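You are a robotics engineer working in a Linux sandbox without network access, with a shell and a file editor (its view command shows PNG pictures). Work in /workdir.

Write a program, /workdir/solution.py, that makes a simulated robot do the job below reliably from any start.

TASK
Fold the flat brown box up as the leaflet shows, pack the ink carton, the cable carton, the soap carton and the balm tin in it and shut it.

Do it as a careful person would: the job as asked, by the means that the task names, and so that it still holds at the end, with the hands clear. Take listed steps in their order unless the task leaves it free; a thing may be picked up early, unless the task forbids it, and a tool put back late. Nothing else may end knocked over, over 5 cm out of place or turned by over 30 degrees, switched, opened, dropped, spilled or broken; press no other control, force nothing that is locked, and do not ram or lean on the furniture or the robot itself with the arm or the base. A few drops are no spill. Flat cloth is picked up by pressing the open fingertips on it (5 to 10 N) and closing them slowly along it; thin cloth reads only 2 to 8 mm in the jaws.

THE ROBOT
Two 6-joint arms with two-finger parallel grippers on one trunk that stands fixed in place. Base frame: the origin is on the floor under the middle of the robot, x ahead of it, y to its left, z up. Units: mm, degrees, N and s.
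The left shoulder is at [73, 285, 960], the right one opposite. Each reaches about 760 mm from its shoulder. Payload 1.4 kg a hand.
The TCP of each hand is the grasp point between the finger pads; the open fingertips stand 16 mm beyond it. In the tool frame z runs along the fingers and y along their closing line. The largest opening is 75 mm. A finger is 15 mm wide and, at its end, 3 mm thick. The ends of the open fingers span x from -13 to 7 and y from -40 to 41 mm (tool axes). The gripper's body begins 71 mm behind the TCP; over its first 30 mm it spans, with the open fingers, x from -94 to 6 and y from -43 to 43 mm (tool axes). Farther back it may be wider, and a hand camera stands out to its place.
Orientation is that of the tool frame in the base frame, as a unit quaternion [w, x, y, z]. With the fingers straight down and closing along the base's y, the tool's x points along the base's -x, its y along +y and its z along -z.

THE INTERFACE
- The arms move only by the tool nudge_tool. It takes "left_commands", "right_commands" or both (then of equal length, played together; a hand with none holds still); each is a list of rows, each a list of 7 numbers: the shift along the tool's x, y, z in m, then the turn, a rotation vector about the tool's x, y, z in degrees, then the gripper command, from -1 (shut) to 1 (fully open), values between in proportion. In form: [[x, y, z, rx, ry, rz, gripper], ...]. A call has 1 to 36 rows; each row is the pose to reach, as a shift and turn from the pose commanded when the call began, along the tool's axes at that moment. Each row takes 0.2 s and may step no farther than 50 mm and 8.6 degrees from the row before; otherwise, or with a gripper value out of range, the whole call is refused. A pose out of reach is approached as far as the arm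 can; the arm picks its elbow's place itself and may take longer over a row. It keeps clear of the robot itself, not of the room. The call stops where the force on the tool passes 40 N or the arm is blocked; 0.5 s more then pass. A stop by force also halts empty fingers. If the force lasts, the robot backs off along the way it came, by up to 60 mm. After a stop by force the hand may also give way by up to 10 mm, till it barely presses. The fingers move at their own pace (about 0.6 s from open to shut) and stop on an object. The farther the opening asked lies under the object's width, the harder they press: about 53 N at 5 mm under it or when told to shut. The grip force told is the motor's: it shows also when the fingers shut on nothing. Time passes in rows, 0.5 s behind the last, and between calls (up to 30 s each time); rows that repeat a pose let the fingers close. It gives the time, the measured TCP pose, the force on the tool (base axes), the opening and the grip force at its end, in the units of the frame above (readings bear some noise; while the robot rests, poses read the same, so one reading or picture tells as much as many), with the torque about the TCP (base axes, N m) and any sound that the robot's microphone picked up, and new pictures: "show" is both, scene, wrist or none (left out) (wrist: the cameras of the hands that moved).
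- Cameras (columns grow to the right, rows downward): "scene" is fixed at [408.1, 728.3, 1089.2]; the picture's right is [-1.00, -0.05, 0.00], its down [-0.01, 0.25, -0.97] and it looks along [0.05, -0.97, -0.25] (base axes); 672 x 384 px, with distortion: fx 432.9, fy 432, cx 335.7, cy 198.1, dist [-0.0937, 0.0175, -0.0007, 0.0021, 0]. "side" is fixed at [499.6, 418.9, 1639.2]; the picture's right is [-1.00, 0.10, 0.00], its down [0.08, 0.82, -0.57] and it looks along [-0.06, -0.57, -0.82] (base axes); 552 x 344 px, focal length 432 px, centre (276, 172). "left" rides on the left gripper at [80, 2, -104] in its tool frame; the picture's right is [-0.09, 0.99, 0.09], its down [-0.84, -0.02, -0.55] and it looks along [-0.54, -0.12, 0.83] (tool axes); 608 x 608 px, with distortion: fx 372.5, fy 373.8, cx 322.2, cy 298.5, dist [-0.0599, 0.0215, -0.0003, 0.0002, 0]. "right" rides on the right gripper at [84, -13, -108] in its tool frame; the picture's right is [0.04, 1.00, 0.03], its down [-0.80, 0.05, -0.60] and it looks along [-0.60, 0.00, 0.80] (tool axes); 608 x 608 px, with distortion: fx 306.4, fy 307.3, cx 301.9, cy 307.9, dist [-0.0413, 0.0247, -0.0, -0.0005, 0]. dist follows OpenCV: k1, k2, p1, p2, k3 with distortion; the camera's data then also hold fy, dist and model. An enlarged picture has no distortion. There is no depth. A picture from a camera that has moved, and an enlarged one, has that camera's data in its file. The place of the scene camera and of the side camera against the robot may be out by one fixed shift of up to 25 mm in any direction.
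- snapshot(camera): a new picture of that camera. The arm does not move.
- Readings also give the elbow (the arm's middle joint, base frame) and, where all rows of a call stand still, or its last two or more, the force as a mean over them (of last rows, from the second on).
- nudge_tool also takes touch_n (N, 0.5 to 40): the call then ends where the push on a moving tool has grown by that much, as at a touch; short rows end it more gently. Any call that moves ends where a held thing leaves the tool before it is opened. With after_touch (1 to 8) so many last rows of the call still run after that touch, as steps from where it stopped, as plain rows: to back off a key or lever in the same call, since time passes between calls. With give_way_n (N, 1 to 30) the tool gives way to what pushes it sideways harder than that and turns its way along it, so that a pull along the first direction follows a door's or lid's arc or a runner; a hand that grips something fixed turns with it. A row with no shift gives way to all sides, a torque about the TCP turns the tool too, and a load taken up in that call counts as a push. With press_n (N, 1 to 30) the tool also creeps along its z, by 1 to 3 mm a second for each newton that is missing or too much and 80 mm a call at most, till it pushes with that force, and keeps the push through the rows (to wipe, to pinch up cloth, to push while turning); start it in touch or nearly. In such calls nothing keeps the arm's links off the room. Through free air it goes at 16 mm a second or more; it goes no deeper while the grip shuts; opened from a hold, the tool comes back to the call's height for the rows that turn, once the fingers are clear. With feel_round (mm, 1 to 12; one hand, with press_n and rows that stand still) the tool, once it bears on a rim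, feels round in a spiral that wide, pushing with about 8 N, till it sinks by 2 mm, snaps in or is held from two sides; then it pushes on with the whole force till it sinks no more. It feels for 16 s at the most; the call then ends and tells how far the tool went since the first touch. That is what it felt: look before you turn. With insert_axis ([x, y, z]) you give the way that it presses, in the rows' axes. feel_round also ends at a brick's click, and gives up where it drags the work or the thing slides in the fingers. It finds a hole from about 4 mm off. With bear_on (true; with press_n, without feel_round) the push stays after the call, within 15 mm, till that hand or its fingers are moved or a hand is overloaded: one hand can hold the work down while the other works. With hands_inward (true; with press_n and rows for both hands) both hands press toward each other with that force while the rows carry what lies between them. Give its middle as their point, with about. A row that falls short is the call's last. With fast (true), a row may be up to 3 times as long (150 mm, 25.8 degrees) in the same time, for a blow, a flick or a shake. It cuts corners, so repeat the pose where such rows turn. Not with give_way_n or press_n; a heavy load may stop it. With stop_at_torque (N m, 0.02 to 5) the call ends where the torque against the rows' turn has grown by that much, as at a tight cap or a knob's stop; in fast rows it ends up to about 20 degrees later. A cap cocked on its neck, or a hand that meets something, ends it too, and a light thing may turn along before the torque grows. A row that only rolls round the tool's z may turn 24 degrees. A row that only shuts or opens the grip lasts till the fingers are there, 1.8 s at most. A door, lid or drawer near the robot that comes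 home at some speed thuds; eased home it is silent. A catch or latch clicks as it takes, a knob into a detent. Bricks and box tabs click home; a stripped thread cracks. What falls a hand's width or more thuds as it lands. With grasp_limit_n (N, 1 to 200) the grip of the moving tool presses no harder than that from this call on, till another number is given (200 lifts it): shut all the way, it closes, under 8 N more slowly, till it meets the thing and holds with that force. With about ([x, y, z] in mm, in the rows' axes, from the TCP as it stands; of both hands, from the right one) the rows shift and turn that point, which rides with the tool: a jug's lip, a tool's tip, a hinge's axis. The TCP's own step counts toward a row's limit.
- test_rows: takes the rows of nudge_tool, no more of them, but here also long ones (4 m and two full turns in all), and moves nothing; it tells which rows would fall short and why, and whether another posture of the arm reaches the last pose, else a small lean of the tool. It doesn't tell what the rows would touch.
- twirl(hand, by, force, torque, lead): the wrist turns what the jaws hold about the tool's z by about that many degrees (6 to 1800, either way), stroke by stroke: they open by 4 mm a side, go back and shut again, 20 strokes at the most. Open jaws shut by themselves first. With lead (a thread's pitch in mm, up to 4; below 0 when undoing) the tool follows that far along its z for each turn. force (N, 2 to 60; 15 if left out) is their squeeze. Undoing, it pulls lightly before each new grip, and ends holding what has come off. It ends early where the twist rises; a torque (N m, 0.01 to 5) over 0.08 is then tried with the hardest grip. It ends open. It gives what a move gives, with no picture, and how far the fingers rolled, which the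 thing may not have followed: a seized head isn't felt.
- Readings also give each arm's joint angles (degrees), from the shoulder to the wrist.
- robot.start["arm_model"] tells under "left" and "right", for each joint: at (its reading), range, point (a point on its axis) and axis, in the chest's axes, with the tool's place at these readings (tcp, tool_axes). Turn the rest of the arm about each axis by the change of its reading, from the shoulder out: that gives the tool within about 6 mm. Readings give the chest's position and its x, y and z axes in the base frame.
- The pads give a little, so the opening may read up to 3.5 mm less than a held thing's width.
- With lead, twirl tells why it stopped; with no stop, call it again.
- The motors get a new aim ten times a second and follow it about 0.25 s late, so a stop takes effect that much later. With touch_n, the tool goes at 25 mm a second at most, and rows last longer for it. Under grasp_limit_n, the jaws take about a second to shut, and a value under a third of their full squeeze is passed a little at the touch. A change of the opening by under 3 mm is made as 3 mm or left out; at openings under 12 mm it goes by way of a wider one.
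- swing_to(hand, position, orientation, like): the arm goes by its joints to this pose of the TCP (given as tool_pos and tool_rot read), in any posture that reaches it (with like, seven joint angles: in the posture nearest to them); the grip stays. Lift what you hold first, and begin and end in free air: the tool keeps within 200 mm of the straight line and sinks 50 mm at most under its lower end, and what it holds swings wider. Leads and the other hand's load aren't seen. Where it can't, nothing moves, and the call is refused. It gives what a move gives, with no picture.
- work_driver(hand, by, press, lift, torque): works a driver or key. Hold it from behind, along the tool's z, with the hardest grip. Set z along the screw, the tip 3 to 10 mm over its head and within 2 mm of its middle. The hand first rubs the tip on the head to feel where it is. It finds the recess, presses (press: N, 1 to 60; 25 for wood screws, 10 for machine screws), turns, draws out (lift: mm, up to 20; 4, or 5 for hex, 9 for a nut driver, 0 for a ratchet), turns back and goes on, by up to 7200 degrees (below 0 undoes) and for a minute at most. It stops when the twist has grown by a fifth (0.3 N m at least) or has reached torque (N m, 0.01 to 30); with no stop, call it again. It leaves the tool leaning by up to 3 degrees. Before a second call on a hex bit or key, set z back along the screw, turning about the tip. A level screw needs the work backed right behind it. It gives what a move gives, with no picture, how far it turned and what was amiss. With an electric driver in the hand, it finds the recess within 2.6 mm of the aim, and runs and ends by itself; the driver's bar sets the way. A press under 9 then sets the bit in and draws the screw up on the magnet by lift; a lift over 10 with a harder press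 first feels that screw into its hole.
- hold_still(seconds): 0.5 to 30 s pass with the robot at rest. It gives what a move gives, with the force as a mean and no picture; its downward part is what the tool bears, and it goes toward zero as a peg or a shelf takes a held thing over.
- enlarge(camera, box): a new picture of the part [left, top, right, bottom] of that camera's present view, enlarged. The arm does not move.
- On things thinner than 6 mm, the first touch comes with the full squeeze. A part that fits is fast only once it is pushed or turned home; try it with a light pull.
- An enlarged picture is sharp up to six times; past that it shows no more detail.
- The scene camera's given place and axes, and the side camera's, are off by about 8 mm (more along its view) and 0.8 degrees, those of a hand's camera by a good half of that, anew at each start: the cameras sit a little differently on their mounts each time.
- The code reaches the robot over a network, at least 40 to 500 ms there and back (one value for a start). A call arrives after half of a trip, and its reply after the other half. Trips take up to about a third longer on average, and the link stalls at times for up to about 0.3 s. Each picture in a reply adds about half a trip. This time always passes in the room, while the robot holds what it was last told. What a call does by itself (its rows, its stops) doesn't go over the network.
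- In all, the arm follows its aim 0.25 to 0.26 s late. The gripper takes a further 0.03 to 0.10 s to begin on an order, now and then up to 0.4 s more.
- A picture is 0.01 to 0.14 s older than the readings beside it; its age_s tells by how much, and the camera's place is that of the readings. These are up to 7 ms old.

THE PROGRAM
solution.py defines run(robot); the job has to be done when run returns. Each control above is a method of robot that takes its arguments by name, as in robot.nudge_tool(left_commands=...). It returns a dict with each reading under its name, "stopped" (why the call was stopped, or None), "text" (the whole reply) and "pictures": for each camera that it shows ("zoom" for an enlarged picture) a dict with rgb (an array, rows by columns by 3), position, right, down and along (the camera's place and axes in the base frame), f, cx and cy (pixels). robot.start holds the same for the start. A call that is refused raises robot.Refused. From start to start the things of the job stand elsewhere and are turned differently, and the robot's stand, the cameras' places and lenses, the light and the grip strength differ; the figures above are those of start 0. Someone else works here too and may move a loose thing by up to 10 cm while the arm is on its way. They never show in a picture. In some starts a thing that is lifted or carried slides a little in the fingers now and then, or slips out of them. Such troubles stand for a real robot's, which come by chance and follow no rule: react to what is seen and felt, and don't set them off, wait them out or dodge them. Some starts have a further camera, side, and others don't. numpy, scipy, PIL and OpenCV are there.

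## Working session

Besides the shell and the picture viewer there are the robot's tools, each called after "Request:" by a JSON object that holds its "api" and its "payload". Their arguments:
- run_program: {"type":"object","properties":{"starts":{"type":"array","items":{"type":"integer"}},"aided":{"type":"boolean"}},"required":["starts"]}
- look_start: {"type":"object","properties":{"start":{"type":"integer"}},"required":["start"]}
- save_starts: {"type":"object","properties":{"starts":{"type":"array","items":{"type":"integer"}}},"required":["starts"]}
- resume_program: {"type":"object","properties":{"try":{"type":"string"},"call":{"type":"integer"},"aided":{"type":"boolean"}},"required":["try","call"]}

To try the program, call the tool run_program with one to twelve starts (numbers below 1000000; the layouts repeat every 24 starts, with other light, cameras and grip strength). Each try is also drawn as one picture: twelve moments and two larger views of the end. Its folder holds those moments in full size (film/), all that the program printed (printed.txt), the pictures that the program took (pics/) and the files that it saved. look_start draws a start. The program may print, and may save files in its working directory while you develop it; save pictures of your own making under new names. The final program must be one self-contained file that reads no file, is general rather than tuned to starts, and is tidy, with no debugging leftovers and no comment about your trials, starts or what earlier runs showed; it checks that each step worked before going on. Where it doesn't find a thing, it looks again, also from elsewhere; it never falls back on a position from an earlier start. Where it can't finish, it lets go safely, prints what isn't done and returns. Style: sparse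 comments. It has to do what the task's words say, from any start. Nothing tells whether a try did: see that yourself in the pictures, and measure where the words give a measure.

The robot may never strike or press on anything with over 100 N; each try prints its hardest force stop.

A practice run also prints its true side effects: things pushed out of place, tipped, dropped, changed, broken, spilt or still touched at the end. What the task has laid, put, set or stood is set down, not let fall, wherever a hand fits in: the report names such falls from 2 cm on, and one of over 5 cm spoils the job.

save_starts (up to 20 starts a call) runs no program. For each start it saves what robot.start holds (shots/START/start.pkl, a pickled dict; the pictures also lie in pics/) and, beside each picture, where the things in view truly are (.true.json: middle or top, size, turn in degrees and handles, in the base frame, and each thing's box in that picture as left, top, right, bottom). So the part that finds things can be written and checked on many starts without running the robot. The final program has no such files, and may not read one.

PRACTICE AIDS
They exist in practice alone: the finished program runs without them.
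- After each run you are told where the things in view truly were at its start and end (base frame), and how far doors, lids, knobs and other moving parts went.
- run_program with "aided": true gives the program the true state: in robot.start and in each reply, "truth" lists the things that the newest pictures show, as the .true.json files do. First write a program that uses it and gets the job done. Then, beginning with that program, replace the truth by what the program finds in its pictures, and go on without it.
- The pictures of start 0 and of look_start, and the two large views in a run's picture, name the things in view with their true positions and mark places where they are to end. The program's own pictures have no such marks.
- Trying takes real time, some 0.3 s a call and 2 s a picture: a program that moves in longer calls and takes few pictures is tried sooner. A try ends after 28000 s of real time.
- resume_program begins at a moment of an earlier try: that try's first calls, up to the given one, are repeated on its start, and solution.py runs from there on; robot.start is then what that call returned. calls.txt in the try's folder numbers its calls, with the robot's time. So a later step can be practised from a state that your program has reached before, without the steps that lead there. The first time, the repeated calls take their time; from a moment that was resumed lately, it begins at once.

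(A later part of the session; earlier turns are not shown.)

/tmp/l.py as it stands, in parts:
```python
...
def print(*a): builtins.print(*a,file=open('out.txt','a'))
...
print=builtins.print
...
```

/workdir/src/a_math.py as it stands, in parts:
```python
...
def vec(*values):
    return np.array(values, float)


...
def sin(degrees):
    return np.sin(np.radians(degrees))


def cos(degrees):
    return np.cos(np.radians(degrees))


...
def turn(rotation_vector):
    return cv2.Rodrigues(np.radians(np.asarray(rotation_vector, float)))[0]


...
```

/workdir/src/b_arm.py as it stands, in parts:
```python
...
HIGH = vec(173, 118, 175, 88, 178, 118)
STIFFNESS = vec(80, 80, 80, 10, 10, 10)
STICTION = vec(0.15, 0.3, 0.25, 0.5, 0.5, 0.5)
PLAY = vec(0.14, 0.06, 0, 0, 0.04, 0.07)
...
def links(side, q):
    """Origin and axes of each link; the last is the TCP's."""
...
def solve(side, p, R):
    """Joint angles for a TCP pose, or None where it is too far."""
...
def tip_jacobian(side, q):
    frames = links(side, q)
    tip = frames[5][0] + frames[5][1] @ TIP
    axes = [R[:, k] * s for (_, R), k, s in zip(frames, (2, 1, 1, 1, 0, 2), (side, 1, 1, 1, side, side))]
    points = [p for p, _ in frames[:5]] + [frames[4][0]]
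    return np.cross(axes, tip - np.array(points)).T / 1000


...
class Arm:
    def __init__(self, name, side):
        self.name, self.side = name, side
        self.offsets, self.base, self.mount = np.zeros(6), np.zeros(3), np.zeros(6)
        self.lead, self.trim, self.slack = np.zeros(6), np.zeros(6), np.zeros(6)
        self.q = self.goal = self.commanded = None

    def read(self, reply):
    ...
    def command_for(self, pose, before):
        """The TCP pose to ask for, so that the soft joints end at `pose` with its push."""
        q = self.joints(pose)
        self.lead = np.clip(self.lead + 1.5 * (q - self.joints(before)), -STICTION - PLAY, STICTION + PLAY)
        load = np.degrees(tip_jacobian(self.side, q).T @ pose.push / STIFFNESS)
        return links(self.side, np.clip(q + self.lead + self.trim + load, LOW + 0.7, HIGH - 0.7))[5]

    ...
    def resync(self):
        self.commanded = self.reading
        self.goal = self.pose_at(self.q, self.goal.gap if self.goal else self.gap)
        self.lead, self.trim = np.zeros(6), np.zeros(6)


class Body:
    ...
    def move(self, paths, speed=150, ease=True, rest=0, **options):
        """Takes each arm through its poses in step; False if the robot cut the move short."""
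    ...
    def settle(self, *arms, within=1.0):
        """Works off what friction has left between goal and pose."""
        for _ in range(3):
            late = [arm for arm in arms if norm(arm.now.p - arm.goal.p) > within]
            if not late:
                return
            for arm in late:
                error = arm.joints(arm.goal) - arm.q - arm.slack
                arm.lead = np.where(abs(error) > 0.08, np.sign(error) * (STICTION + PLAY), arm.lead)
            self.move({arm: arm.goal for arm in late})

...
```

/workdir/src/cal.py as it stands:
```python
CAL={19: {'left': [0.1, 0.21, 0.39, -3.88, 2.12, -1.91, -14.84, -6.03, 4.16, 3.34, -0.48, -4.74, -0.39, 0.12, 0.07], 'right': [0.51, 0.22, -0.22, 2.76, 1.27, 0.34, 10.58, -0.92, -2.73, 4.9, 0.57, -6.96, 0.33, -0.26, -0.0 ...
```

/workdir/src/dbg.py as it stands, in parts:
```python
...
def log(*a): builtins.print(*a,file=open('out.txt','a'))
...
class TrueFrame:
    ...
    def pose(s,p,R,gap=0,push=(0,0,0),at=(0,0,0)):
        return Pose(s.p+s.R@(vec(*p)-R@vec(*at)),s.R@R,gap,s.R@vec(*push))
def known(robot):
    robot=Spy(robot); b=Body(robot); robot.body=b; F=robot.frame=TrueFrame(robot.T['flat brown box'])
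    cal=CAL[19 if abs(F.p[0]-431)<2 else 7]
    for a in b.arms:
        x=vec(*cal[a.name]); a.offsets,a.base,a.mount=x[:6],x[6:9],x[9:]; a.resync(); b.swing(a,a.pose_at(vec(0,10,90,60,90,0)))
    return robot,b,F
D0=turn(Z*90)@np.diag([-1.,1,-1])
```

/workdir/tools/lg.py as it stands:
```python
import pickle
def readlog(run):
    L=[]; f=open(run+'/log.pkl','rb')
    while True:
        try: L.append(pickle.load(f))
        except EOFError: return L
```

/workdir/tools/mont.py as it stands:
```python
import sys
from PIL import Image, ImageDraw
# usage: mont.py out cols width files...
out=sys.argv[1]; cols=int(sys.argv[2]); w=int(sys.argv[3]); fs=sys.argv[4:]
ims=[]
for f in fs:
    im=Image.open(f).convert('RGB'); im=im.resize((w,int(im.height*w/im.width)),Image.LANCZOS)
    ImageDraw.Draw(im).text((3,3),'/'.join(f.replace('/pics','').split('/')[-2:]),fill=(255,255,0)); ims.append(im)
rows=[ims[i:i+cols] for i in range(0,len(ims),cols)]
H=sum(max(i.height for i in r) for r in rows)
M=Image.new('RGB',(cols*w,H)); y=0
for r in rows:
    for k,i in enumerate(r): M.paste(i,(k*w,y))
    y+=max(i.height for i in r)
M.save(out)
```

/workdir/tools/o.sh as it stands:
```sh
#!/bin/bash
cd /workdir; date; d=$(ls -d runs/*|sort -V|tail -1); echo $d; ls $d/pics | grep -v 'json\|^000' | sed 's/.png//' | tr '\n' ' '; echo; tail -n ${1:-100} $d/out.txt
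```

View /workdir/start0/pics/000_side.png

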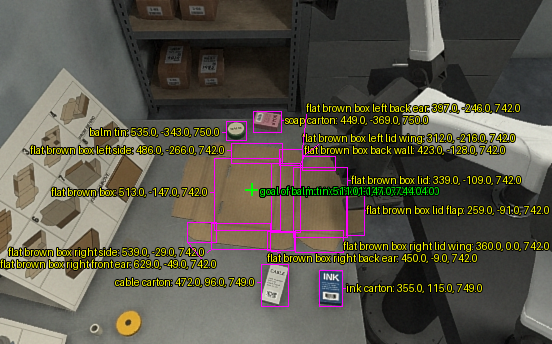

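```bash
cd /workdir && python tools/mont.py /tmp/m.png 4 480 $(for i in 1 2 3 4 5 6 7 8 9 10 11 12 13 14 15 16 17 18 19; do ls shots/$i/pics/*side.png; done); python tools/mont.py /tmp/m2.png 4 450 runs/009_start19/pics/0{08,09,14,15,21,22,29,30}_zoom.png runs/009_start19/pics/0{41,43,44,45}_right.png; cat runs/009_start19/out.txt | cut -c1-170 | sed -n 28,75p
```

```text
34 42  r [118.7  -6.9   7.7] d [ 4.9 -6.9 -3.6] F [ 1 -3 24] g 72.6 | 432 28 742 -87 0 
35 43  r [114.1  -6.4   7.9] d [ 4.3 -6.4 -3.3] F [11 -6 15] g 73.5 | 432 28 742 -87 0 
36 45  r [110.   -5.8  13.7] d [ 0.2 -5.8 -2.9] F [ 4 -1 -6] g 73.5 | 432 28 742 -87 0 SR3
37 47  r [97.  -1.8 29.1] d [-10.3  -1.8   2.3] F [ 1  0 -3] g 72.8 | 432 28 742 -87 0 
38 50  r [95.8 -1.2 43.1] d [ 0.1 -1.2 -2. ] F [ 1  0 -3] g 72.8 | 432 28 742 -87 0 
39 52  r [117.4  -5.3  17. ] d [ 3.6 -5.3 -4.7] F [ 0 -3  2] g 72.8 | 432 28 742 -87 0 
40 53 settle r [114.2  -3.2  19.4] d [ 0.4 -3.2 -2.3] F [-1  2 -3] g 72.8 | 432 28 742 -87 0 
41 54 settle r [115.5  -2.5  20.1] d [ 1.7 -2.5 -1.6] F [-1  1 -2] g 72.8 | 432 28 742 -87 0 
42 55 settle r [115.4  -2.   20.4] d [ 1.6 -2.  -1.3] F [-2  3 -2] g 72.8 | 432 28 742 -87 0 
43 57  r [117.9  -8.    7.3] d [ 4.1 -8.  -3.9] F [ 2 -5 25] g 72.6 | 432 28 742 -87 0 
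44 58  r [107.4  -7.9   9. ] d [-2.4 -7.9 -2.2] F [14 -7 13] g 73.7 | 432 28 742 -87 0 
45 60  r [107.2  -7.3  14.6] d [-2.6 -7.3 -2.1] F [ 6  3 -6] g 73.7 | 432 28 742 -87 0 SR4
46 62  r [89.3 -3.  31.8] d [-17.9  -3.    5. ] F [-1  4 -4] g 72.8 | 432 28 742 -87 0 
47 65  r [96.5 -2.3 42.6] d [ 0.9 -2.3 -2.5] F [ 0  1 -5] g 72.8 | 432 28 742 -87 0 
48 67  r [122.8  -6.1  25.5] d [ 5.3 -6.1 -5.2] F [ 1 -5  3] g 72.8 | 432 28 742 -87 0 
49 68 settle r [119.6  -2.4  28.6] d [ 2.1 -2.4 -2.1] F [ 0  1 -3] g 72.8 | 432 28 742 -87 0 
50 69 settle r [119.   -2.3  29.2] d [ 1.5 -2.3 -1.5] F [-1  1 -3] g 72.8 | 432 28 742 -87 0 
51 70 settle r [118.   -0.1  30.5] d [ 0.5 -0.1 -0.3] F [ 1 -1 -3] g 72.8 | 432 28 742 -87 0 
52 72  r [118.7  -7.6  17. ] d [ 1.2 -7.6 -3.2] F [ 6 -2 25] g 74.1 | 432 28 742 -87 0 
53 74  r [115.4  -7.6  17.1] d [ 1.9 -7.6 -3.2] F [16 -8 21] g 75.0 | 432 28 742 -87 0 
54 76  r [101.2  -6.   30.3] d [-12.3  -6.    4.6] F [ 1  1 -4] g 75.0 | 432 28 742 -87 0 
55 78  r [99.1 -2.1 39.8] d [-11.9  -2.1   3.9] F [ 0  0 -4] g 75.0 | 432 28 742 -87 0 
56 81  r [99.8 -0.9 53.4] d [ 0.5 -0.9 -0.7] F [-1  6 -4] g 75.0 | 432 28 742 -87 0 
57 84  r [151.4  -6.9   6.8] d [-0.6 -6.9 -3.2] F [0 0 4] g 0.0 | 432 27 742 -87 0 
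58 87  r [112.2  -2.3  23.5] d [ 2.2 -2.3 -1.5] F [ 1  0 -4] g 0.0 | 432 27 742 -87 0 
59 89  r [148.4  -4.3  12.2] d [ 3.4 -4.3 -2.8] F [-1  2  2] g 0.0 | 433 27 742 -87 0 
60 91  r [101.1  -2.8  22. ] d [ 1.1 -2.8 -3. ] F [ 2 -6  2] g 0.0 | 433 27 742 -87 0 
61 93  r [148.6  -4.8  10.7] d [ 3.6 -4.8 -4.3] F [-2  3 -2] g 0.0 | 433 27 742 -87 0 
62 96  r [94.  -2.3 21.6] d [ 2.  -2.3 -3.4] F [ 2 -6  2] g 0.0 | 433 27 742 -87 0 
63 98  r [148.2  -4.5  12.3] d [ 3.2 -4.5 -2.7] F [-2  2 -1] g 0.0 | 433 27 742 -87 0 
64 101  r [86.9 -2.3 22.5] d [ 1.9 -2.3 -2.5] F [ 3 -6  1] g 0.0 | 433 27 742 -87 0 
65 103  r [148.6  -5.   11.7] d [ 3.6 -5.  -3.3] F [ 0  4 -3] g 0.0 | 433 27 742 -87 0 
66 106  r [75.8 -1.7 22.7] d [ 0.8 -1.7 -2.3] F [ 3 -6  3] g 0.0 | 433 27 742 -87 0 
67 108  r [148.2  -5.   12.9] d [ 3.2 -5.  -2.1] F [-2  4 -2] g 0.0 | 433 27 742 -87 0 
68 112  r [66.1 -2.2 22.7] d [ 1.1 -2.2 -2.3] F [ 3 -6  2] g 0.0 | 433 27 742 -87 0 
69 114  r [148.   -3.2  12.1] d [ 3.  -3.2 -2.9] F [-2  6 -3] g 0.0 | 433 27 742 -87 0 
71 120  r [148.   -3.2  12.2] d [ 3.  -3.2 -2.8] F [-2  6 -3] g 0.0 | 433 27 742 -87 0 
73 126  r [148.   -3.3  12.2] d [ 3.  -3.3 -2.8] F [-2  6 -4] g 0.0 | 433 27 742 -87 0 
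75 131  r [148.   -3.3  12.2] d [ 3.  -3.3 -2.8] F [-2  6 -3] g 0.0 | 433 27 742 -87 0 
```

View /tmp/m.png

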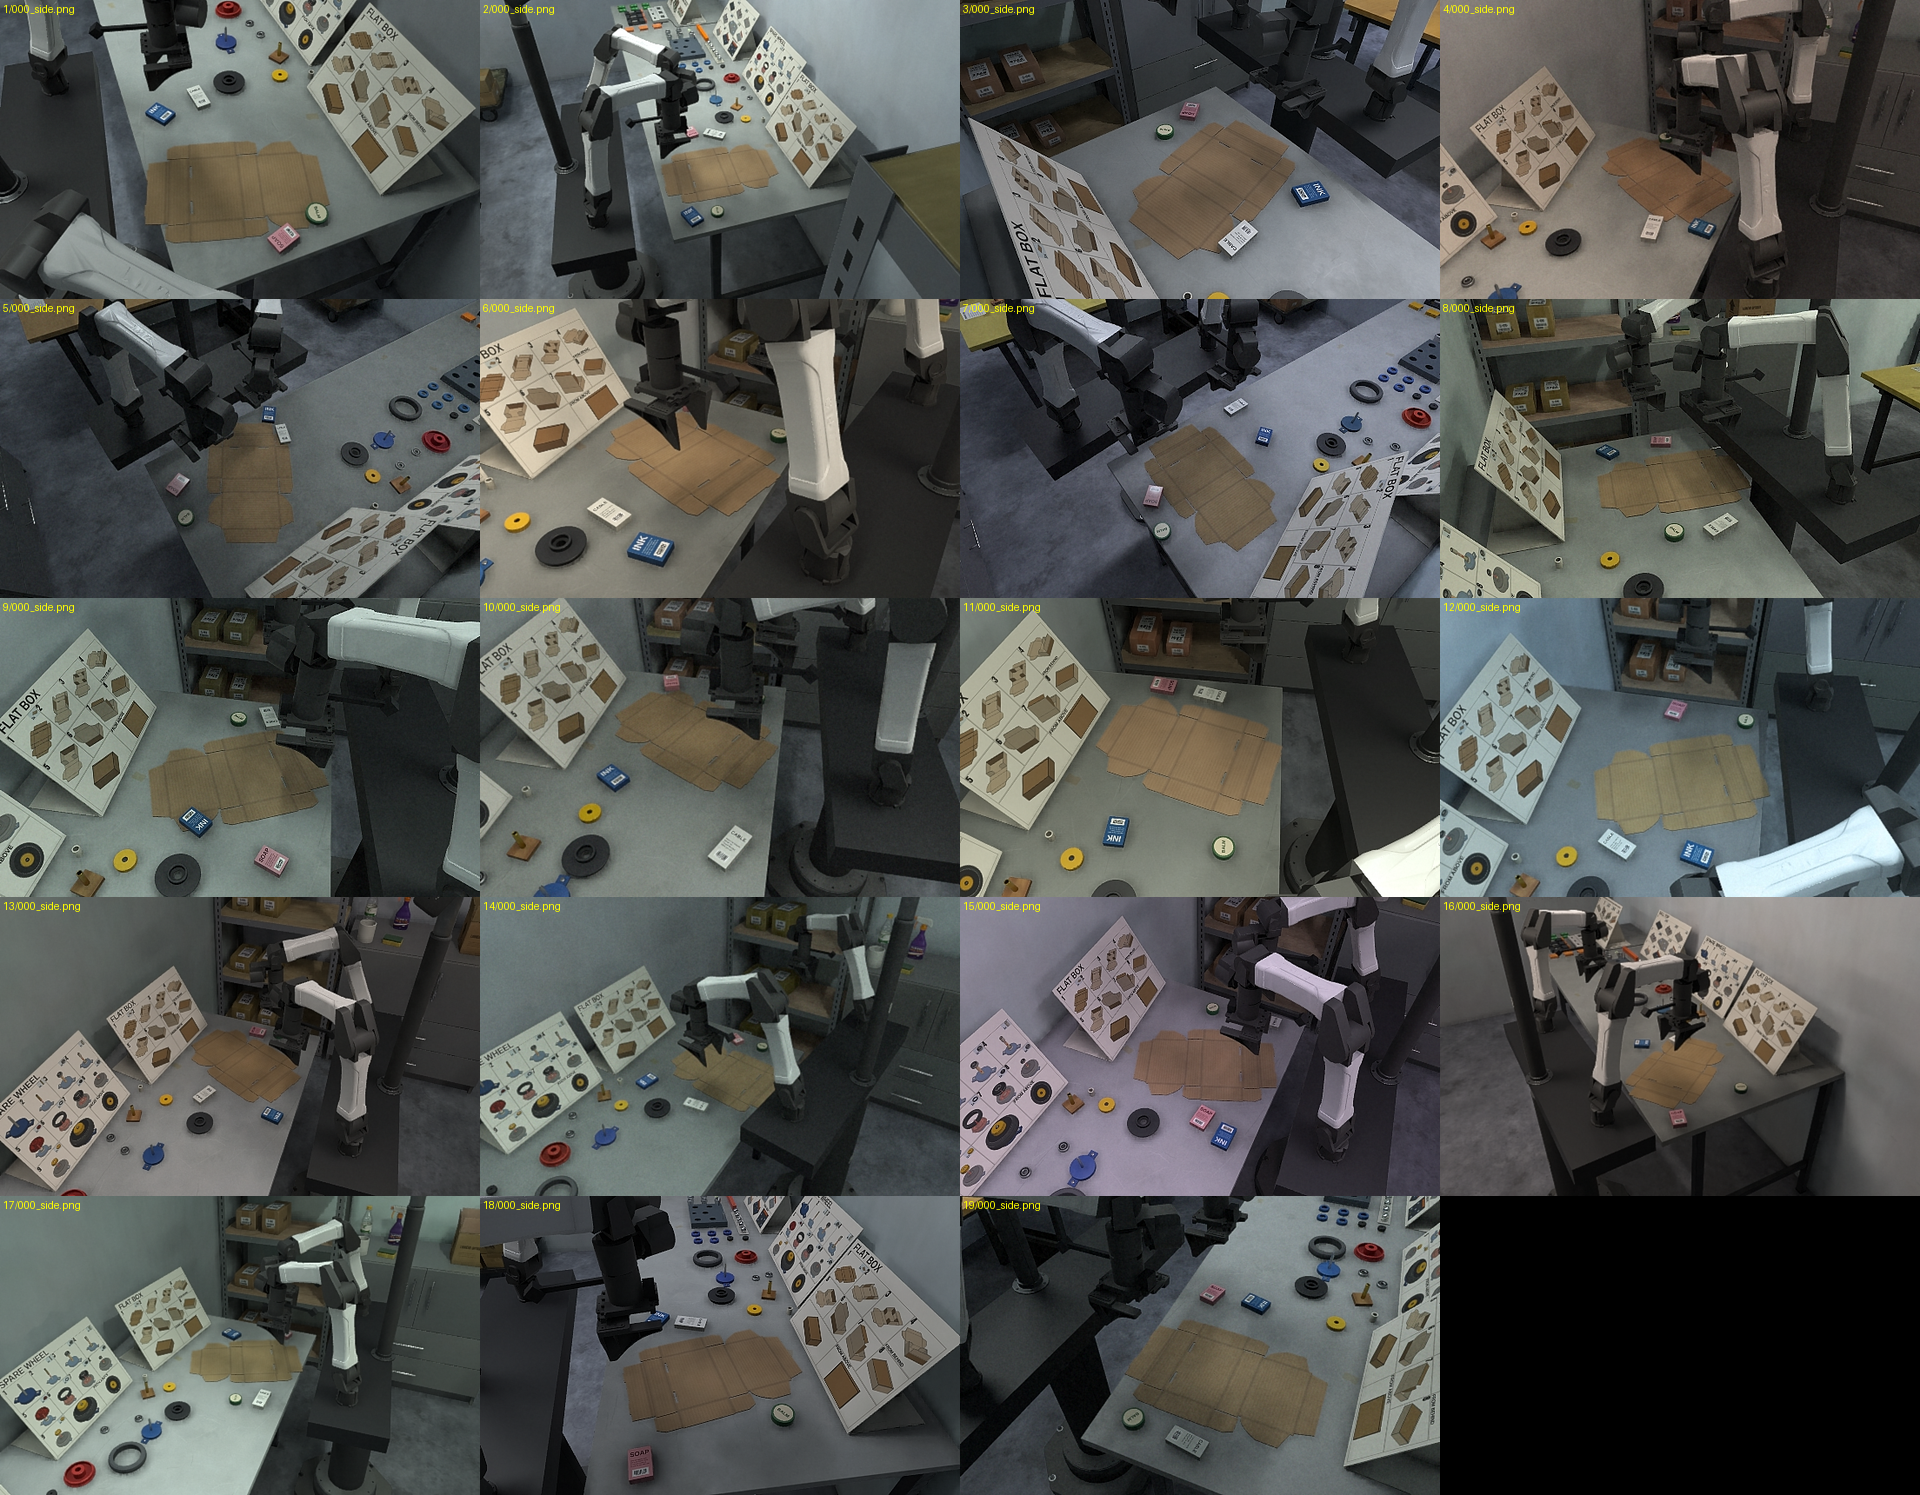

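View /tmp/m2.png

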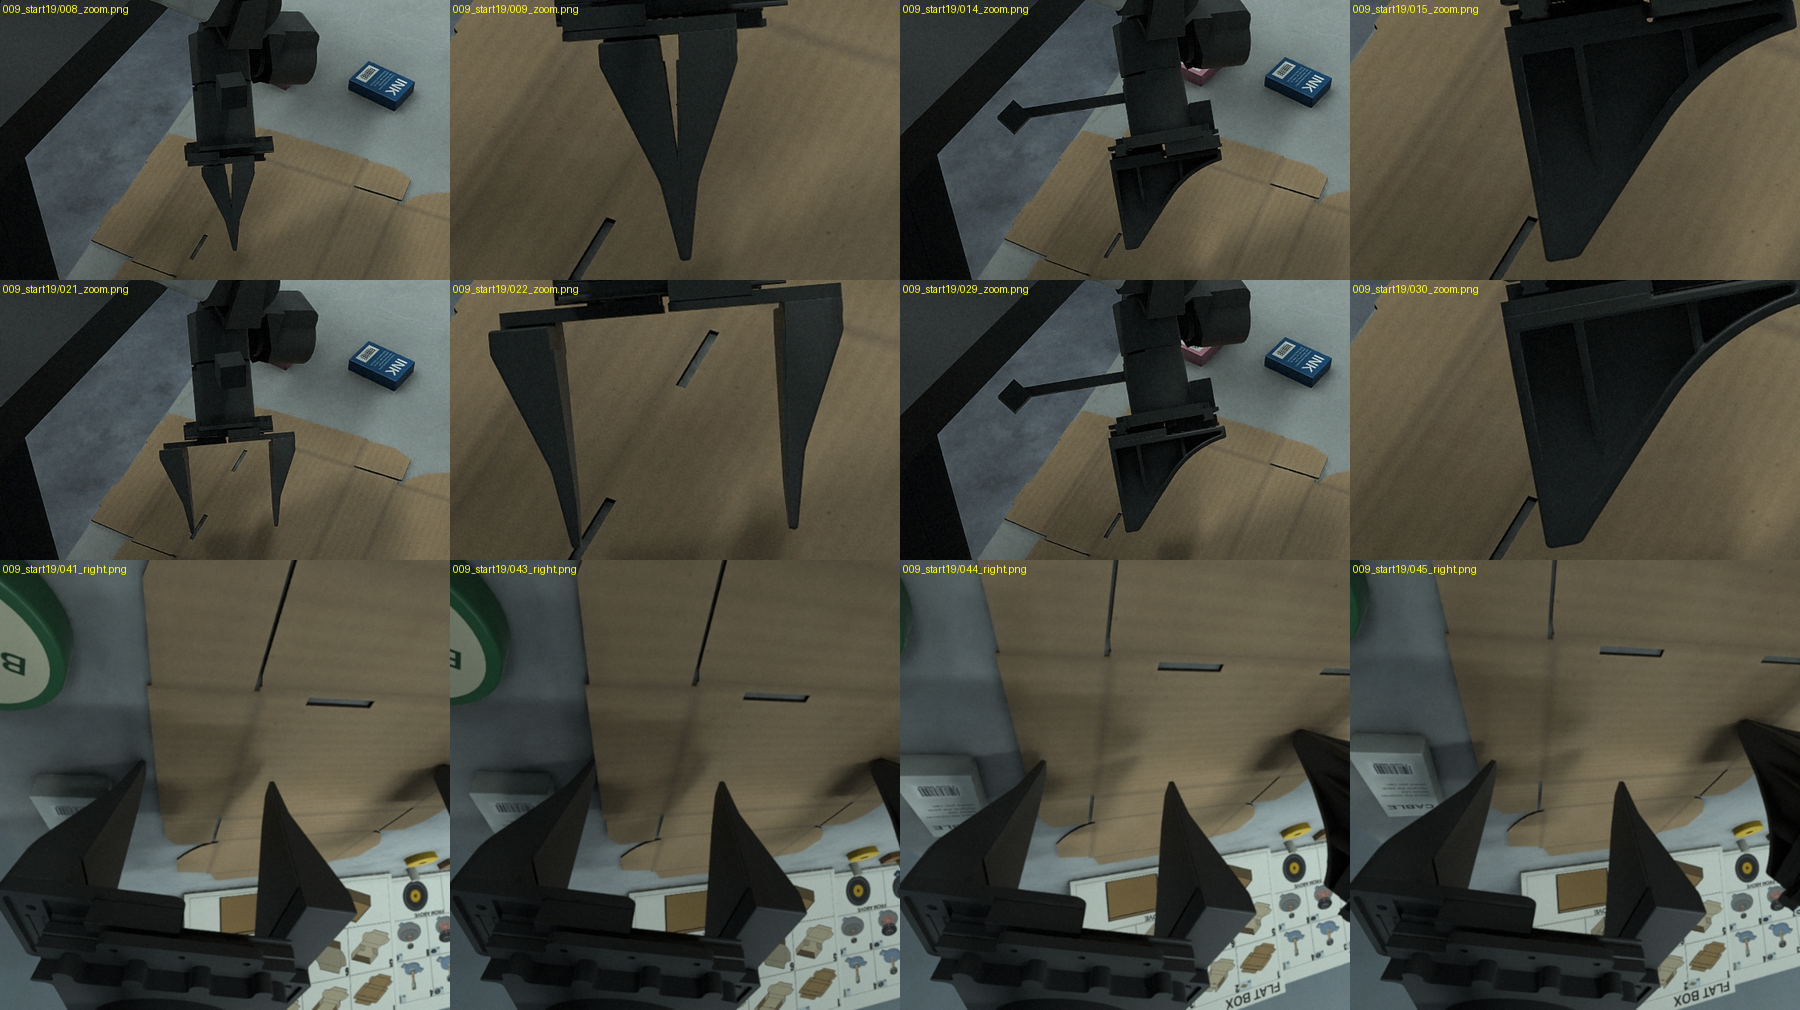

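```bash
cd /workdir && cat > /tmp/k.py <<'E'
import sys,re; sys.path.insert(0,'tools')
exec(open('src/a_math.py').read()); exec(open('src/b_arm.py').read())
from lg import *
np.set_printoptions(precision=2,suppress=True,linewidth=200)
L=readlog('runs/010_start19')
rows=[]
for l in open('runs/010_start19/out.txt').read().split('\n')[2:]:
    m=re.findall(r'\[([^\[\]]*)\]',l)
    if len(m)<4: continue
    e,d,f,t=[np.array(x.replace(',',' ').split(),float) for x in m[-4:]]
    r=[x for x in L if np.allclose(x['right_wrist_force'],f)][0]
    q=np.delete(r['right_joint angles'],2); fr=links(1,q)
    axes=np.array([R[:,k]*s for (_,R),k,s in zip(fr,(2,1,1,1,0,2),(1,1,1,1,1,1))]); pts=np.array([p for p,_ in fr[:5]]+[fr[4][0]])
    tau=-(np.cross(axes,fr[5][0]-pts)/1000@f+axes@t)
    rows.append((e,tau)); 
E=np.array([r[0] for r in rows]);T=np.array([r[1] for r in rows])
for j in range(6):
    A=np.c_[np.radians(E[:,j]),np.ones(len(E))]; x=np.linalg.lstsq(A,T[:,j],rcond=None)[0]; print(j+1,x,np.std(A@x-T[:,j]))
for e,t in rows[-11:]: print(e,t)
print(q); print(tip_jacobian(1,q))
E
python /tmp/k.py; ls runs/00[2-5]*/pics | grep zoom | head -20
```

```text
1 [141.24   0.05] 0.4431010554885543
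2 [330.66   0.03] 1.337599288912305
3 [345.15  -0.02] 1.2274524315417983
4 [ 2.84 -0.04] 0.936702809419119
5 [10.84  0.07] 0.174693972849816
6 [9.08 0.01] 0.10333825600027188
[-0.04  0.13 -0.11 -0.19 -0.46 -0.46] [-0.11  0.79  0.93  0.4   0.06 -0.16]
[-0.04  0.28  0.26 -0.88 -0.49 -0.45] [ 0.32  1.8   1.17  0.31 -0.03 -0.11]
[-0.06  0.54  0.3   0.65  0.25 -0.59] [ 0.13  2.42 -0.07 -0.7   0.19 -0.01]
[ 0.01  1.01  0.61  1.63  0.92 -0.74] [ 0.23  5.84  1.83 -0.22  0.41 -0.06]
[ 0.08  1.55  0.5   3.13  1.46 -0.85] [ 1.02 10.28  5.44  1.07  0.38 -0.19]
[ 0.13  1.72  0.69  3.96  2.05 -1.09] [ 1.79 11.1   5.65  1.08  0.25 -0.18]
[ 0.3   2.05  0.86  4.95  2.75 -1.25] [ 0.48 13.28  6.07  0.87  0.94 -0.3 ]
[ 0.31  1.44  0.83  2.83  2.   -0.87] [ 0.86  9.37  4.18  0.5   0.47 -0.22]
[ 0.12  0.58  0.09  0.92  0.92 -0.57] [ 0.3   2.48  0.11 -0.55  0.22  0.03]
[ 0.05  0.02  0.01 -0.4   0.4  -0.34] [ 0.69 -0.17 -1.25 -0.85 -0.12  0.08]
[ 0.06  0.    0.04 -0.41  0.41 -0.34] [ 0.74  0.19 -0.71 -0.56 -0.13  0.05]
[ 32.   39.8 105.4   7.7  85.8  32.8]
[[-0.28 -0.18 -0.35 -0.21  0.11 -0.  ]
 [ 0.37 -0.11 -0.22 -0.13 -0.14  0.04]
 [ 0.   -0.44 -0.27 -0.08 -0.03  0.01]]
001_zoom.json
001_zoom.png
002_zoom.json
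002_zoom.png
003_zoom.json
003_zoom.png
004_zoom.json
004_zoom.png
005_zoom.json
005_zoom.png
006_zoom.json
006_zoom.png
007_zoom.json
007_zoom.png
015_zoom.json
015_zoom.png
016_zoom.json
016_zoom.png
019_zoom.json
019_zoom.png
```

```bash
cd /workdir && cut -c1-150 runs/009_start19/out.txt | sed -n 1,28p; python - <<'E'
import sys; sys.path.insert(0,'tools')
from lg import *
L=readlog('runs/009_start19')
for n in (2,3,4): print(L[n]['text'])
E
head -12 runs/009_start19/calls.txt | cut -c1-400
```

```text
1 1 known/swing l [-270.5    2.2  241.9] d [-67.5  96.8  47.1] F [-1 -2 -2] g 75.0 | 431 29 742 -87 0 
2 2 known/swing r [327.3 -28.6 233. ] d [241.3 135.2  39.2] F [0 7 3] g 75.0 | 431 29 742 -87 0 
[-0.3  0.6 -0.7]
3 3 swing r [116.2   9.9 105.9] d [-213.5   35.1 -129. ] F [ 7 -5  0] g 75.0 | 431 29 742 -87 0 
4 7  r [120.1  11.3 110.6] d [ 1.6 -2.1 -1.9] F [-6  5  0] g 0.0 | 431 29 742 -87 0 
5 8 settle r [116.8  12.7 112. ] d [-1.7 -0.7 -0.5] F [ 3 -1  2] g 0.0 | 431 29 742 -87 0 
6 9 settle r [118.7  13.6 112. ] d [ 0.3  0.2 -0.5] F [ 7 -6  2] g 0.0 | 431 29 742 -87 0 
9 11 swing r [114.9  -8.6  93.9] d [ -3.6 -22.  -18.5] F [-6  4 -2] g 0.0 | 431 29 742 -87 0 
10 12  r [113.8  -8.3  93.2] d [-0.3 -3.3 -3.1] F [-8  6 -2] g 0.0 | 431 29 742 -87 0 
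11 13 settle r [114.3  -5.6  95.7] d [ 0.2 -0.6 -0.6] F [-2  0 -4] g 0.0 | 431 29 742 -87 0 
14 15 swing r [119.5  14.2 115. ] d [ 5.4 19.3 18.6] F [0 1 2] g 0.0 | 431 29 742 -87 0 
15 18  r [119.5  15.1 114.5] d [1.  1.7 2. ] F [-1  1  0] g 72.8 | 431 29 742 -87 0 
16 19 settle r [118.7  12.2 111.1] d [ 0.2 -1.2 -1.4] F [-6  4 -1] g 72.8 | 431 29 742 -87 0 
17 20 settle r [118.3  13.2 111.6] d [-0.1 -0.2 -0.9] F [-2  1 -4] g 72.8 | 431 29 742 -87 0 
20 22 swing r [115.   -8.6  94.6] d [ -3.5 -22.  -17.9] F [ 1 -1 -2] g 72.8 | 431 29 742 -87 0 
21 23  r [113.5  -8.7  93.5] d [-0.6 -3.7 -2.9] F [-1  0 -2] g 72.8 | 431 29 742 -87 0 
22 25 settle r [115.5  -5.9  94.8] d [ 1.4 -0.9 -1.6] F [-8  6 -2] g 72.8 | 431 29 742 -87 0 
23 25 settle r [113.5  -5.   95.3] d [-0.5  0.  -1.1] F [ 2 -1 -1] g 72.8 | 431 29 742 -87 0 
24 26 settle r [112.6  -4.9  96.8] d [-1.5  0.1  0.5] F [-6  6 -2] g 72.8 | 431 29 742 -87 0 
27 28 swing r [334.7 -28.  233.3] d [220.7 -23.  136.9] F [0 5 2] g 72.8 | 431 29 742 -87 0 
28 32  l [-60.1  -2.8  13.3] d [-0.1 -2.8 -1.7] F [-1  0  3] g 0.0 | 431 29 742 -87 0 
29 34  l [-58.5  -4.5   4.2] d [ 1.5 -4.5  0.2] F [-3 -6 14] g 0.0 | 431 28 742 -87 0 
   > stopped in row 6 (left hand): the force on the tool passed its limit at 53 N (the readings are from after the stop); the commanded pose is now th
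30 37  r [115.3  -5.6  17.8] d [ 1.5 -5.6 -3.9] F [-1  0  4] g 72.8 | 431 28 742 -87 0 
31 38 settle r [116.8  -4.9  17.5] d [ 3.  -4.9 -4.2] F [-2  5 -2] g 72.8 | 431 28 742 -87 0 
32 39 settle r [113.7  -4.7  18.7] d [-0.  -4.7 -3. ] F [ 0  1 -4] g 72.8 | 431 28 742 -87 0 
33 40 settle r [116.3  -1.4  19.9] d [ 2.6 -1.4 -1.8] F [ 0 -1 -2] g 72.8 | 432 28 742 -87 0 
34 42  r [118.7  -6.9   7.7] d [ 4.9 -6.9 -3.6] F [ 1 -3 24] g 72.6 | 432 28 742 -87 0 
t: 3.9
left_tool_pos: [415.7, 300.8, 995.1]
left_tool_rot: [0.169, -0.004, 0.986, 0.002]
left_wrist_force: [-3.5, -0.4, -1.9]
left_torque: [0.01, 0.05, 0.04]
left_finger_gap: 75.0
left_finger_force: 0.0
left_joint angles: [-0.1, 10.0, 0.0, 90.1, 60.5, 90.3, 0.4]
left_elbow: [125.8, 299.8, 1220.0]
right_tool_pos: [434.6, -72.2, 855.6]
right_tool_rot: [0.141, 0.789, -0.498, 0.33]
right_wrist_force: [-4.6, -6.8, 0.0]
right_torque: [0.1, 0.02, -0.09]
right_finger_gap: 75.0
right_finger_force: 0.1
right_joint angles: [49.5, 56.2, 0.0, 67.1, 69.7, 130.3, -61.2]
right_elbow: [214.9, -118.0, 1107.0]
chest position: [-0.0, 0.0, 960.0]
chest axes: [[1.0, 0.0001, 0.0], [-0.0001, 1.0, 0.0], [0.0, 0.0, 1.0]]
t: 7.2
left_tool_pos: [415.7, 300.5, 995.1]
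left_tool_rot: [0.169, -0.004, 0.986, 0.002]
left_wrist_force: [-5.2, -0.6, -2.9]
left_mean force: [-4.44, 0.02, -2.6]
left_torque: [-0.01, 0.04, 0.09]
left_finger_gap: 75.0
left_finger_force: 0.1
left_joint angles: [0.0, 10.0, 0.0, 90.1, 60.5, 90.3, 0.4]
left_elbow: [125.8, 299.8, 1220.0]
right_tool_pos: [435.8, -76.0, 859.7]
right_tool_rot: [0.161, 0.796, -0.473, 0.342]
right_wrist_force: [4.5, 6.4, -0.3]
right_mean force: [0.52, 1.28, 0.46]
right_torque: [0.05, 0.07, -0.05]
right_finger_gap: 0.0
right_finger_force: 38.0
right_joint angles: [49.6, 56.3, 0.0, 67.7, 70.7, 132.4, -63.3]
right_elbow: [215.0, -116.8, 1107.1]
right joints allow a turn about the tool's z of: [190.0, -50.0]
chest position: [-0.0, -0.1, 960.0]
chest axes: [[1.0, 0.0, 0.0], [0.0, 1.0, 0.0], [0.0, 0.0, 1.0]]
t: 8.2
left_tool_pos: [415.7, 300.5, 995.1]
left_tool_rot: [0.169, -0.004, 0.986, 0.002]
left_wrist_force: [-4.2, -0.8, -2.6]
left_torque: [0.03, 0.04, 0.05]
left_finger_gap: 75.0
left_finger_force: 0.1
left_joint angles: [0.0, 10.0, 0.0, 90.1, 60.5, 90.3, 0.4]
left_elbow: [125.8, 299.8, 1220.0]
right_tool_pos: [436.9, -72.7, 861.2]
right_tool_rot: [0.157, 0.797, -0.471, 0.344]
right_wrist_force: [-1.0, -3.1, 2.1]
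right_torque: [0.13, 0.01, -0.07]
right_finger_gap: 0.0
right_finger_force: 38.9
right_joint angles: [49.8, 56.4, 0.0, 67.0, 70.7, 132.6, -63.5]
right_elbow: [215.0, -117.1, 1106.1]
right joints allow a turn about the tool's z of: [190.0, -50.0]
chest position: [-0.0, -0.1, 960.0]
chest axes: [[1.0, 0.0, 0.0], [0.0, 1.0, 0.0], [0.0, 0.0, 1.0]]
1 1.0 s swing_to
2 2.4 s swing_to
3 3.9 s swing_to
4 7.2 s nudge_tool
5 8.2 s nudge_tool
6 9.1 s nudge_tool
7 9.3 s enlarge
8 9.6 s enlarge
9 11.1 s swing_to
10 12.7 s nudge_tool
11 13.6 s nudge_tool
12 13.8 s enlarge
```

View /workdir/runs/002_start0/pics/001_zoom.png

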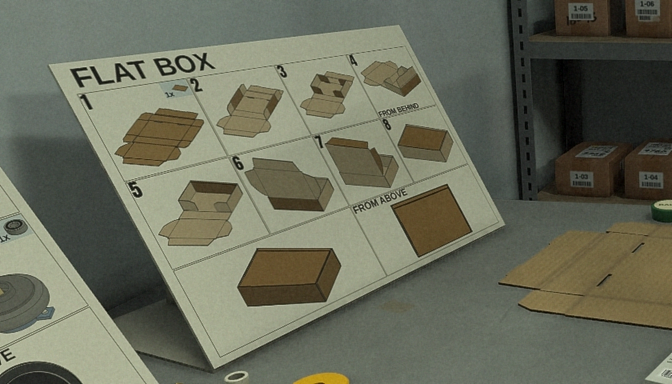

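```bash
cd /workdir && python - <<'E'
s=open('src/b_arm.py').read()
s=s.replace("vec(80, 80, 80, 10, 10, 10)","vec(320, 340, 340, 10, 10, 10)").replace("vec(0.15, 0.3, 0.25, 0.5, 0.5, 0.5)","vec(0.08, 0.33, 0.2, 0.7, 0.45, 0.6)")
s=s.replace("self.lead, self.trim, self.slack = np.zeros(6), np.zeros(6), np.zeros(6)","self.lead, self.slack = np.zeros(6), np.zeros(6)")
s=s.replace("-STICTION - PLAY, STICTION + PLAY)","-STICTION, STICTION)").replace(" + self.trim + load"," + load").replace("self.lead, self.trim = np.zeros(6), np.zeros(6)","self.lead = np.zeros(6)")
s=s.replace("""                arm.lead = np.where(abs(error) > 0.08, np.sign(error) * (STICTION + PLAY), arm.lead)
""","""                lag = np.clip(solve(arm.side, *arm.commanded) - arm.q, -STICTION, STICTION)
                arm.commanded = links(arm.side, arm.q + lag)[5]
                arm.lead = np.clip(lag + 4 * error, -STICTION, STICTION)
""")
open('src/b_arm.py','w').write(s)
E
cat > src/e6.py <<'E'
def run(robot):
    robot,b,F=known(robot); a=b.right; l=b.left
    PL=turn(-Y*10)@turn(X*10)@D0
    b.move({l:[F.pose((-70,0,60),PL),F.pose((-70,0,15),PL)]}); b.settle(l); b.move({l:[F.pose((-70,0,4),PL),F.pose((-70,0,4),PL,push=(0,0,-12))]},30)
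    for lean,push in((8,3),(8,6),(18,4),(3,4),(30,3)):
        log('lean',lean,push)
        P=turn(Y*lean)@D0; at=(0,-37.5,0)
        b.move({a:[F.pose((151,0,70),P,75,at=at),F.pose((151,0,8),P,75,at=at)]}); b.settle(a)
        b.move({a:[F.pose((149,0,0),P,75,at=at),F.pose((149,0,0),P,75,(0,0,-2),at=at)]},20)
        b.move({a:F.pose((146.5,0,0),P,75,(-push,0,-1),at=at)},10,show='wrist')
        for t in (4,10,25,45):
            b.move({a:F.pose((96.5+50*cos(t),0,50*sin(t)),P,75,(-push*(1-t/60),0,0.5),at=at)},15,show='wrist')
        if robot.T['right side']['now']>20: break
    else: return
    P=turn(Y*25)@D0
    b.move({a:[F.pose((155,0,20),P,75,at=at),F.pose((165,0,70),P,75,at=at),F.pose((165,0,70),P),F.pose((155,0,8),P)]},60)
    for x in (110,100,92,85,75,65):
        b.move({a:[F.pose((135,0,8),P),F.pose((x,0,25),P)]},40,show='scene'); b.move({a:F.pose((150,0,8),P)},60)
    for k in range(3):
        robot.hold_still(seconds=4); b.move({a:a.goal})
E
cat src/a_math.py src/b_arm.py src/cal.py src/dbg.py src/e6.py > solution.py
```

```text
(no output)
```

Request:
{"api": "run_program", "payload": {"starts": [19], "aided": true}}

```text
start 19: the program ran to its end; ended at 86 s after 49 calls; force stops 0; side effects: flat box is still touched; picture: runs/011_start19/film.png
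truly, at the start (base frame, mm): flat brown box middle [431.0, 29.0, 742.0], turned -87.0 degrees; ink carton middle [458.0, 304.0, 750.0], turned -101.0 degrees; flat brown box inside top [433.0, 30.0, 744.0], turned -87.0 degrees; cable carton middle [485.0, -168.0, 749.0], turned -94.0 degrees; soap carton middle [331.0, 285.0, 750.0], turned -9.0 degrees; balm tin middle [356.0, -170.0, 750.0], turned -111.0 degrees; flat brown box right front ear middle [345.0, -96.0, 742.0], turned to -0.0 degrees (shut 90.0, open 0.0); flat brown box left front ear middle [333.0, 146.0, 742.0], turned to -0.0 degrees (shut 90.0, open 0.0); flat brown box inner wall middle [283.0, 22.0, 742.0], turned to -0.0 degrees (shut 90.0, open 0.0); flat brown box wall top middle [311.0, 24.0, 742.0], turned to -0.0 degrees (shut 90.0, open 0.0); flat brown box front wall middle [339.0, 25.0, 742.0], turned to -0.0 degrees (shut 90.0, open 0.0); flat brown box left side middle [425.0, 151.0, 742.0], turned to 0.0 degrees (shut 90.0, open 0.0); flat brown box right side middle [437.0, -92.0, 742.0], turned to 0.0 degrees (shut 90.0, open 0.0); flat brown box left back ear middle [516.0, 155.0, 742.0], turned to 0.0 degrees (shut 90.0, open 0.0); flat brown box right back ear middle [528.0, -87.0, 742.0], turned to 0.0 degrees (shut 90.0, open 0.0); flat brown box back wall middle [523.0, 34.0, 742.0], turned to -0.0 degrees (shut 90.0, open 0.0)
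truly, at the end (base frame, mm): flat brown box middle [432.0, 30.0, 742.0], turned -87.0 degrees; ink carton middle [458.0, 304.0, 750.0], turned -101.0 degrees; flat brown box inside top [433.0, 30.0, 744.0], turned -87.0 degrees; cable carton middle [485.0, -168.0, 749.0], turned -94.0 degrees; soap carton middle [331.0, 285.0, 750.0], turned -9.0 degrees; balm tin middle [356.0, -170.0, 750.0], turned -111.0 degrees; flat brown box left side middle [425.0, 151.0, 743.0], turned to 1.3 degrees (shut 90.0, open 0.0); flat brown box right side middle [438.0, -92.0, 742.0], turned to -0.0 degrees (shut 90.0, open 0.0); flat brown box left front ear middle [333.0, 146.0, 743.0], turned to 0.0 degrees (shut 90.0, open 0.0); flat brown box left back ear middle [516.0, 156.0, 743.0], turned to 0.1 degrees (shut 90.0, open 0.0); flat brown box right front ear middle [346.0, -96.0, 743.0], turned to 0.0 degrees (shut 90.0, open 0.0); flat brown box front wall middle [340.0, 25.0, 743.0], turned to 0.0 degrees (shut 90.0, open 0.0); flat brown box right back ear middle [529.0, -87.0, 743.0], turned to 0.3 degrees (shut 90.0, open 0.0); flat brown box back wall middle [523.0, 35.0, 743.0], turned to 0.2 degrees (shut 90.0, open 0.0); flat brown box wall top middle [312.0, 23.0, 743.0], turned to -0.0 degrees (shut 90.0, open 0.0); flat brown box inner wall middle [284.0, 22.0, 743.0], turned to -0.0 degrees (shut 90.0, open 0.0)
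truly, parts that move: flat brown box right front ear turns from 90 (shut) to 0 (open) degrees: -0 at the start, -0 to -0 on the way, 0 at the end; flat brown box left front ear turns from 90 (shut) to 0 (open) degrees: -0 at the start, -0 to -0 on the way, 0 at the end; flat brown box inner wall turns from 90 (shut) to 0 (open) degrees: -0 at the start, -0 to -0 on the way, -0 at the end; flat brown box wall top turns from 90 (shut) to 0 (open) degrees: -0 at the start, -0 to -0 on the way, -0 at the end; flat brown box front wall turns from 90 (shut) to 0 (open) degrees: -0 at the start, -0 to -0 on the way, 0 at the end; flat brown box left side turns from 90 (shut) to 0 (open) degrees: 0 at the start, 0 to 1.4 on the way, 1.3 at the end; flat brown box right side turns from 90 (shut) to 0 (open) degrees: 0 at the start, 0 to 9.3 on the way, -0 at the end; flat brown box left back ear turns from 90 (shut) to 0 (open) degrees: 0 at the start, 0 to 0.1 on the way, 0.1 at the end
```

```bash
cd /workdir && tools/o.sh | cut -c1-150
```

```text
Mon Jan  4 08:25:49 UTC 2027
runs/011_start19
010_right 011_right 013_right 014_right 015_right 023_right 024_right 025_right 026_right 028_right 035_right 037_right 038_right 039_right 041_right 
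1 1 known/swing l [-270.5    2.2  241.9] d [-67.5  96.8  47.1] F [-1 -2 -2] g 75.0 | 431 29 742 -87 0 
2 2 known/swing r [327.3 -28.6 233. ] d [241.3 135.2  39.2] F [0 7 3] g 75.0 | 431 29 742 -87 0 
3 5  l [-70.7   0.5  14.9] d [-0.7  0.5 -0.1] F [-1 -1  2] g 0.0 | 431 29 742 -87 0 
4 8  l [-72.6  -1.    1.8] d [-2.6 -1.  -2.2] F [ 0  3 15] g 0.0 | 431 29 742 -87 0 
lean 8 3
5 11  r [114.8  -0.4  12.4] d [ 1.  -0.4 -0.9] F [ 1 -1  3] g 75.0 | 431 29 742 -87 0 
6 12 settle r [113.8  -0.3  12.9] d [-0.  -0.3 -0.3] F [ 3 -9  2] g 75.0 | 431 29 742 -87 0 
7 14  r [111.8   1.8   4.3] d [-0.   1.8 -0.9] F [ 4 -8  3] g 75.0 | 431 29 742 -87 0 
8 15  r [107.3   2.4   5. ] d [-2.1  2.4 -0.2] F [ 6 -6  3] g 75.0 | 431 29 742 -87 0 
9 17  r [107.    2.4   6.9] d [-2.3  2.4 -1.8] F [ 3  2 -6] g 75.0 | 431 29 742 -87 0 SR2
10 19  r [100.4   0.4  15.1] d [-8.2  0.4  1.2] F [ 1  1 -3] g 75.0 | 431 29 742 -87 0 
11 21  r [96.1  0.5 27.6] d [-8.6  0.5  1.2] F [-1  3 -4] g 75.0 | 431 29 742 -87 0 
12 23  r [90.  -1.2 40.6] d [-4.7 -1.2  0. ] F [-1  1 -4] g 75.0 | 431 29 742 -87 0 
lean 8 6
13 25  r [111.2  -0.2  13.5] d [-2.7 -0.2  0.3] F [ 1 -2  3] g 75.0 | 431 29 742 -87 0 
14 26 settle r [112.6   0.7  13.2] d [-1.3  0.7 -0. ] F [-2  5  0] g 75.0 | 431 29 742 -87 0 
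15 27 settle r [114.3  -0.5  12.2] d [ 0.4 -0.5 -1.1] F [ 2 -1 -3] g 75.0 | 431 29 742 -87 0 
16 28 settle r [114.6  -1.4  12.5] d [ 0.8 -1.4 -0.7] F [-2  9 -3] g 75.0 | 431 29 742 -87 0 
17 30  r [113.9  -0.8   3.9] d [ 2.1 -0.8 -1.3] F [ 3 -5  4] g 75.0 | 431 29 742 -87 0 
18 32  r [105.9   1.5   5.7] d [-3.5  1.5  0.5] F [ 11 -10   2] g 75.0 | 431 30 742 -87 0 SR1
19 33  r [105.8   1.2   8.5] d [-3.4  1.2 -0.2] F [ 3  9 -4] g 75.0 | 431 30 742 -87 0 SR4
20 35  r [105.5   1.6  13.8] d [-3.2  1.6 -0.1] F [ 4  0 -5] g 75.0 | 431 30 743 -87 0 SR9
21 37  r [91.8  3.3 29.6] d [-12.9   3.3   3.3] F [-3 10 -3] g 75.0 | 431 30 742 -87 0 
22 40  r [88.8 -0.1 42.2] d [-5.9 -0.1  1.6] F [ 0  0 -3] g 75.0 | 431 30 742 -87 0 
lean 18 4
23 42  r [116.2  -1.1  19.1] d [ 0.8 -1.1 -0.5] F [-1  0  2] g 75.0 | 431 30 742 -87 0 
24 43 settle r [115.    1.6  19.2] d [-0.3  1.6 -0.4] F [ 1 -8  2] g 75.0 | 431 30 742 -87 0 
25 44 settle r [116.   -1.6  18.6] d [ 0.6 -1.6 -1. ] F [0 1 1] g 75.0 | 431 30 742 -87 0 
26 45 settle r [115.2  -0.7  20.8] d [-0.1 -0.7  1.2] F [ 2 -9  2] g 75.0 | 431 30 742 -87 0 
27 46  r [113.9   1.5  11.4] d [ 0.5  1.5 -0.2] F [ 1 -1  3] g 75.0 | 431 30 742 -87 0 
28 48  r [108.6   2.5  11.9] d [-2.2  2.5  0.3] F [3 8 3] g 75.0 | 431 30 742 -87 0 
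29 49  r [108.3   2.5  15.6] d [-2.4  2.5  0.5] F [ 3  3 -5] g 75.0 | 431 30 742 -87 0 SR4
30 51  r [97.9  2.9 25.3] d [-12.2   2.9   5. ] F [ 1  2 -4] g 75.0 | 432 30 742 -87 0 
31 53  r [95.3  0.7 37.5] d [-10.9   0.7   4.8] F [-1  1 -4] g 75.0 | 432 30 742 -87 0 
32 56  r [90.4 -0.2 49.5] d [-5.8 -0.2  2.6] F [-1  0 -3] g 75.0 | 432 30 742 -87 0 
lean 3 4
33 58  r [113.5  -0.2  10.1] d [-0.1 -0.2  0.1] F [ 1 -4  2] g 75.0 | 432 30 742 -87 0 
34 60  r [112.3   0.2   0.6] d [ 0.8  0.2 -1.3] F [-2  6  4] g 74.8 | 432 30 742 -87 0 
35 61  r [106.3   3.1   1.9] d [-2.7  3.1 -0.1] F [  8 -10   2] g 75.0 | 432 30 742 -87 0 
36 63  r [106.1   3.4   5.8] d [-2.8  3.4  0.4] F [ 4 -3 -3] g 75.0 | 432 30 742 -87 0 SR5
37 65  r [105.9   3.3  10.1] d [-2.4  3.3 -0.5] F [ 3  2 -6] g 75.0 | 432 30 743 -87 0 SR9
38 67  r [96.8  3.  24. ] d [-7.6  3.   0.9] F [ 1  0 -3] g 75.0 | 432 30 742 -87 0 SL1
39 69  r [90.9  0.5 38.8] d [-3.5  0.5  1.5] F [ 1  0 -3] g 75.0 | 432 30 742 -87 0 SL1
lean 30 3
40 72  r [117.9  -0.7  26.1] d [-0.6 -0.7 -0.7] F [-1 -1  3] g 75.0 | 432 30 742 -87 0 SL1
41 73 settle r [117.6   0.5  26.4] d [-0.9  0.5 -0.4] F [ 1 -7  1] g 75.0 | 432 30 742 -87 0 SL1
42 74 settle r [118.   -1.8  25.5] d [-0.5 -1.8 -1.3] F [ 0 -1 -2] g 75.0 | 432 30 742 -87 0 SL1
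43 75 settle r [117.8  -0.4  25.4] d [-0.7 -0.4 -1.3] F [ 0  1 -4] g 75.0 | 432 30 742 -87 0 SL1
44 76  r [117.6  -0.3  17.9] d [ 1.1 -0.3 -0.8] F [ 1 -8  6] g 74.8 | 432 30 742 -87 0 SL1
45 78  r [112.6   1.7  18.9] d [-1.4  1.7  0.2] F [1 6 2] g 75.0 | 432 30 742 -87 0 SL1
46 79  r [107.5   3.   26.8] d [-6.4  3.   4.5] F [ 0  3 -4] g 75.0 | 432 30 742 -87 0 SL1
47 81  r [106.1   2.3  32.6] d [-7.2  2.3  5.1] F [ 0  1 -3] g 75.0 | 432 30 742 -87 0 SL1
48 83  r [103.3   0.9  44.2] d [-6.1  0.9  4.3] F [ 1  0 -3] g 75.0 | 432 30 742 -87 0 SL1
49 86  r [96.3 -0.4 57.7] d [-3.1 -0.4  3.6] F [-1  8 -2] g 75.0 | 432 30 742 -87 0 SL1
```

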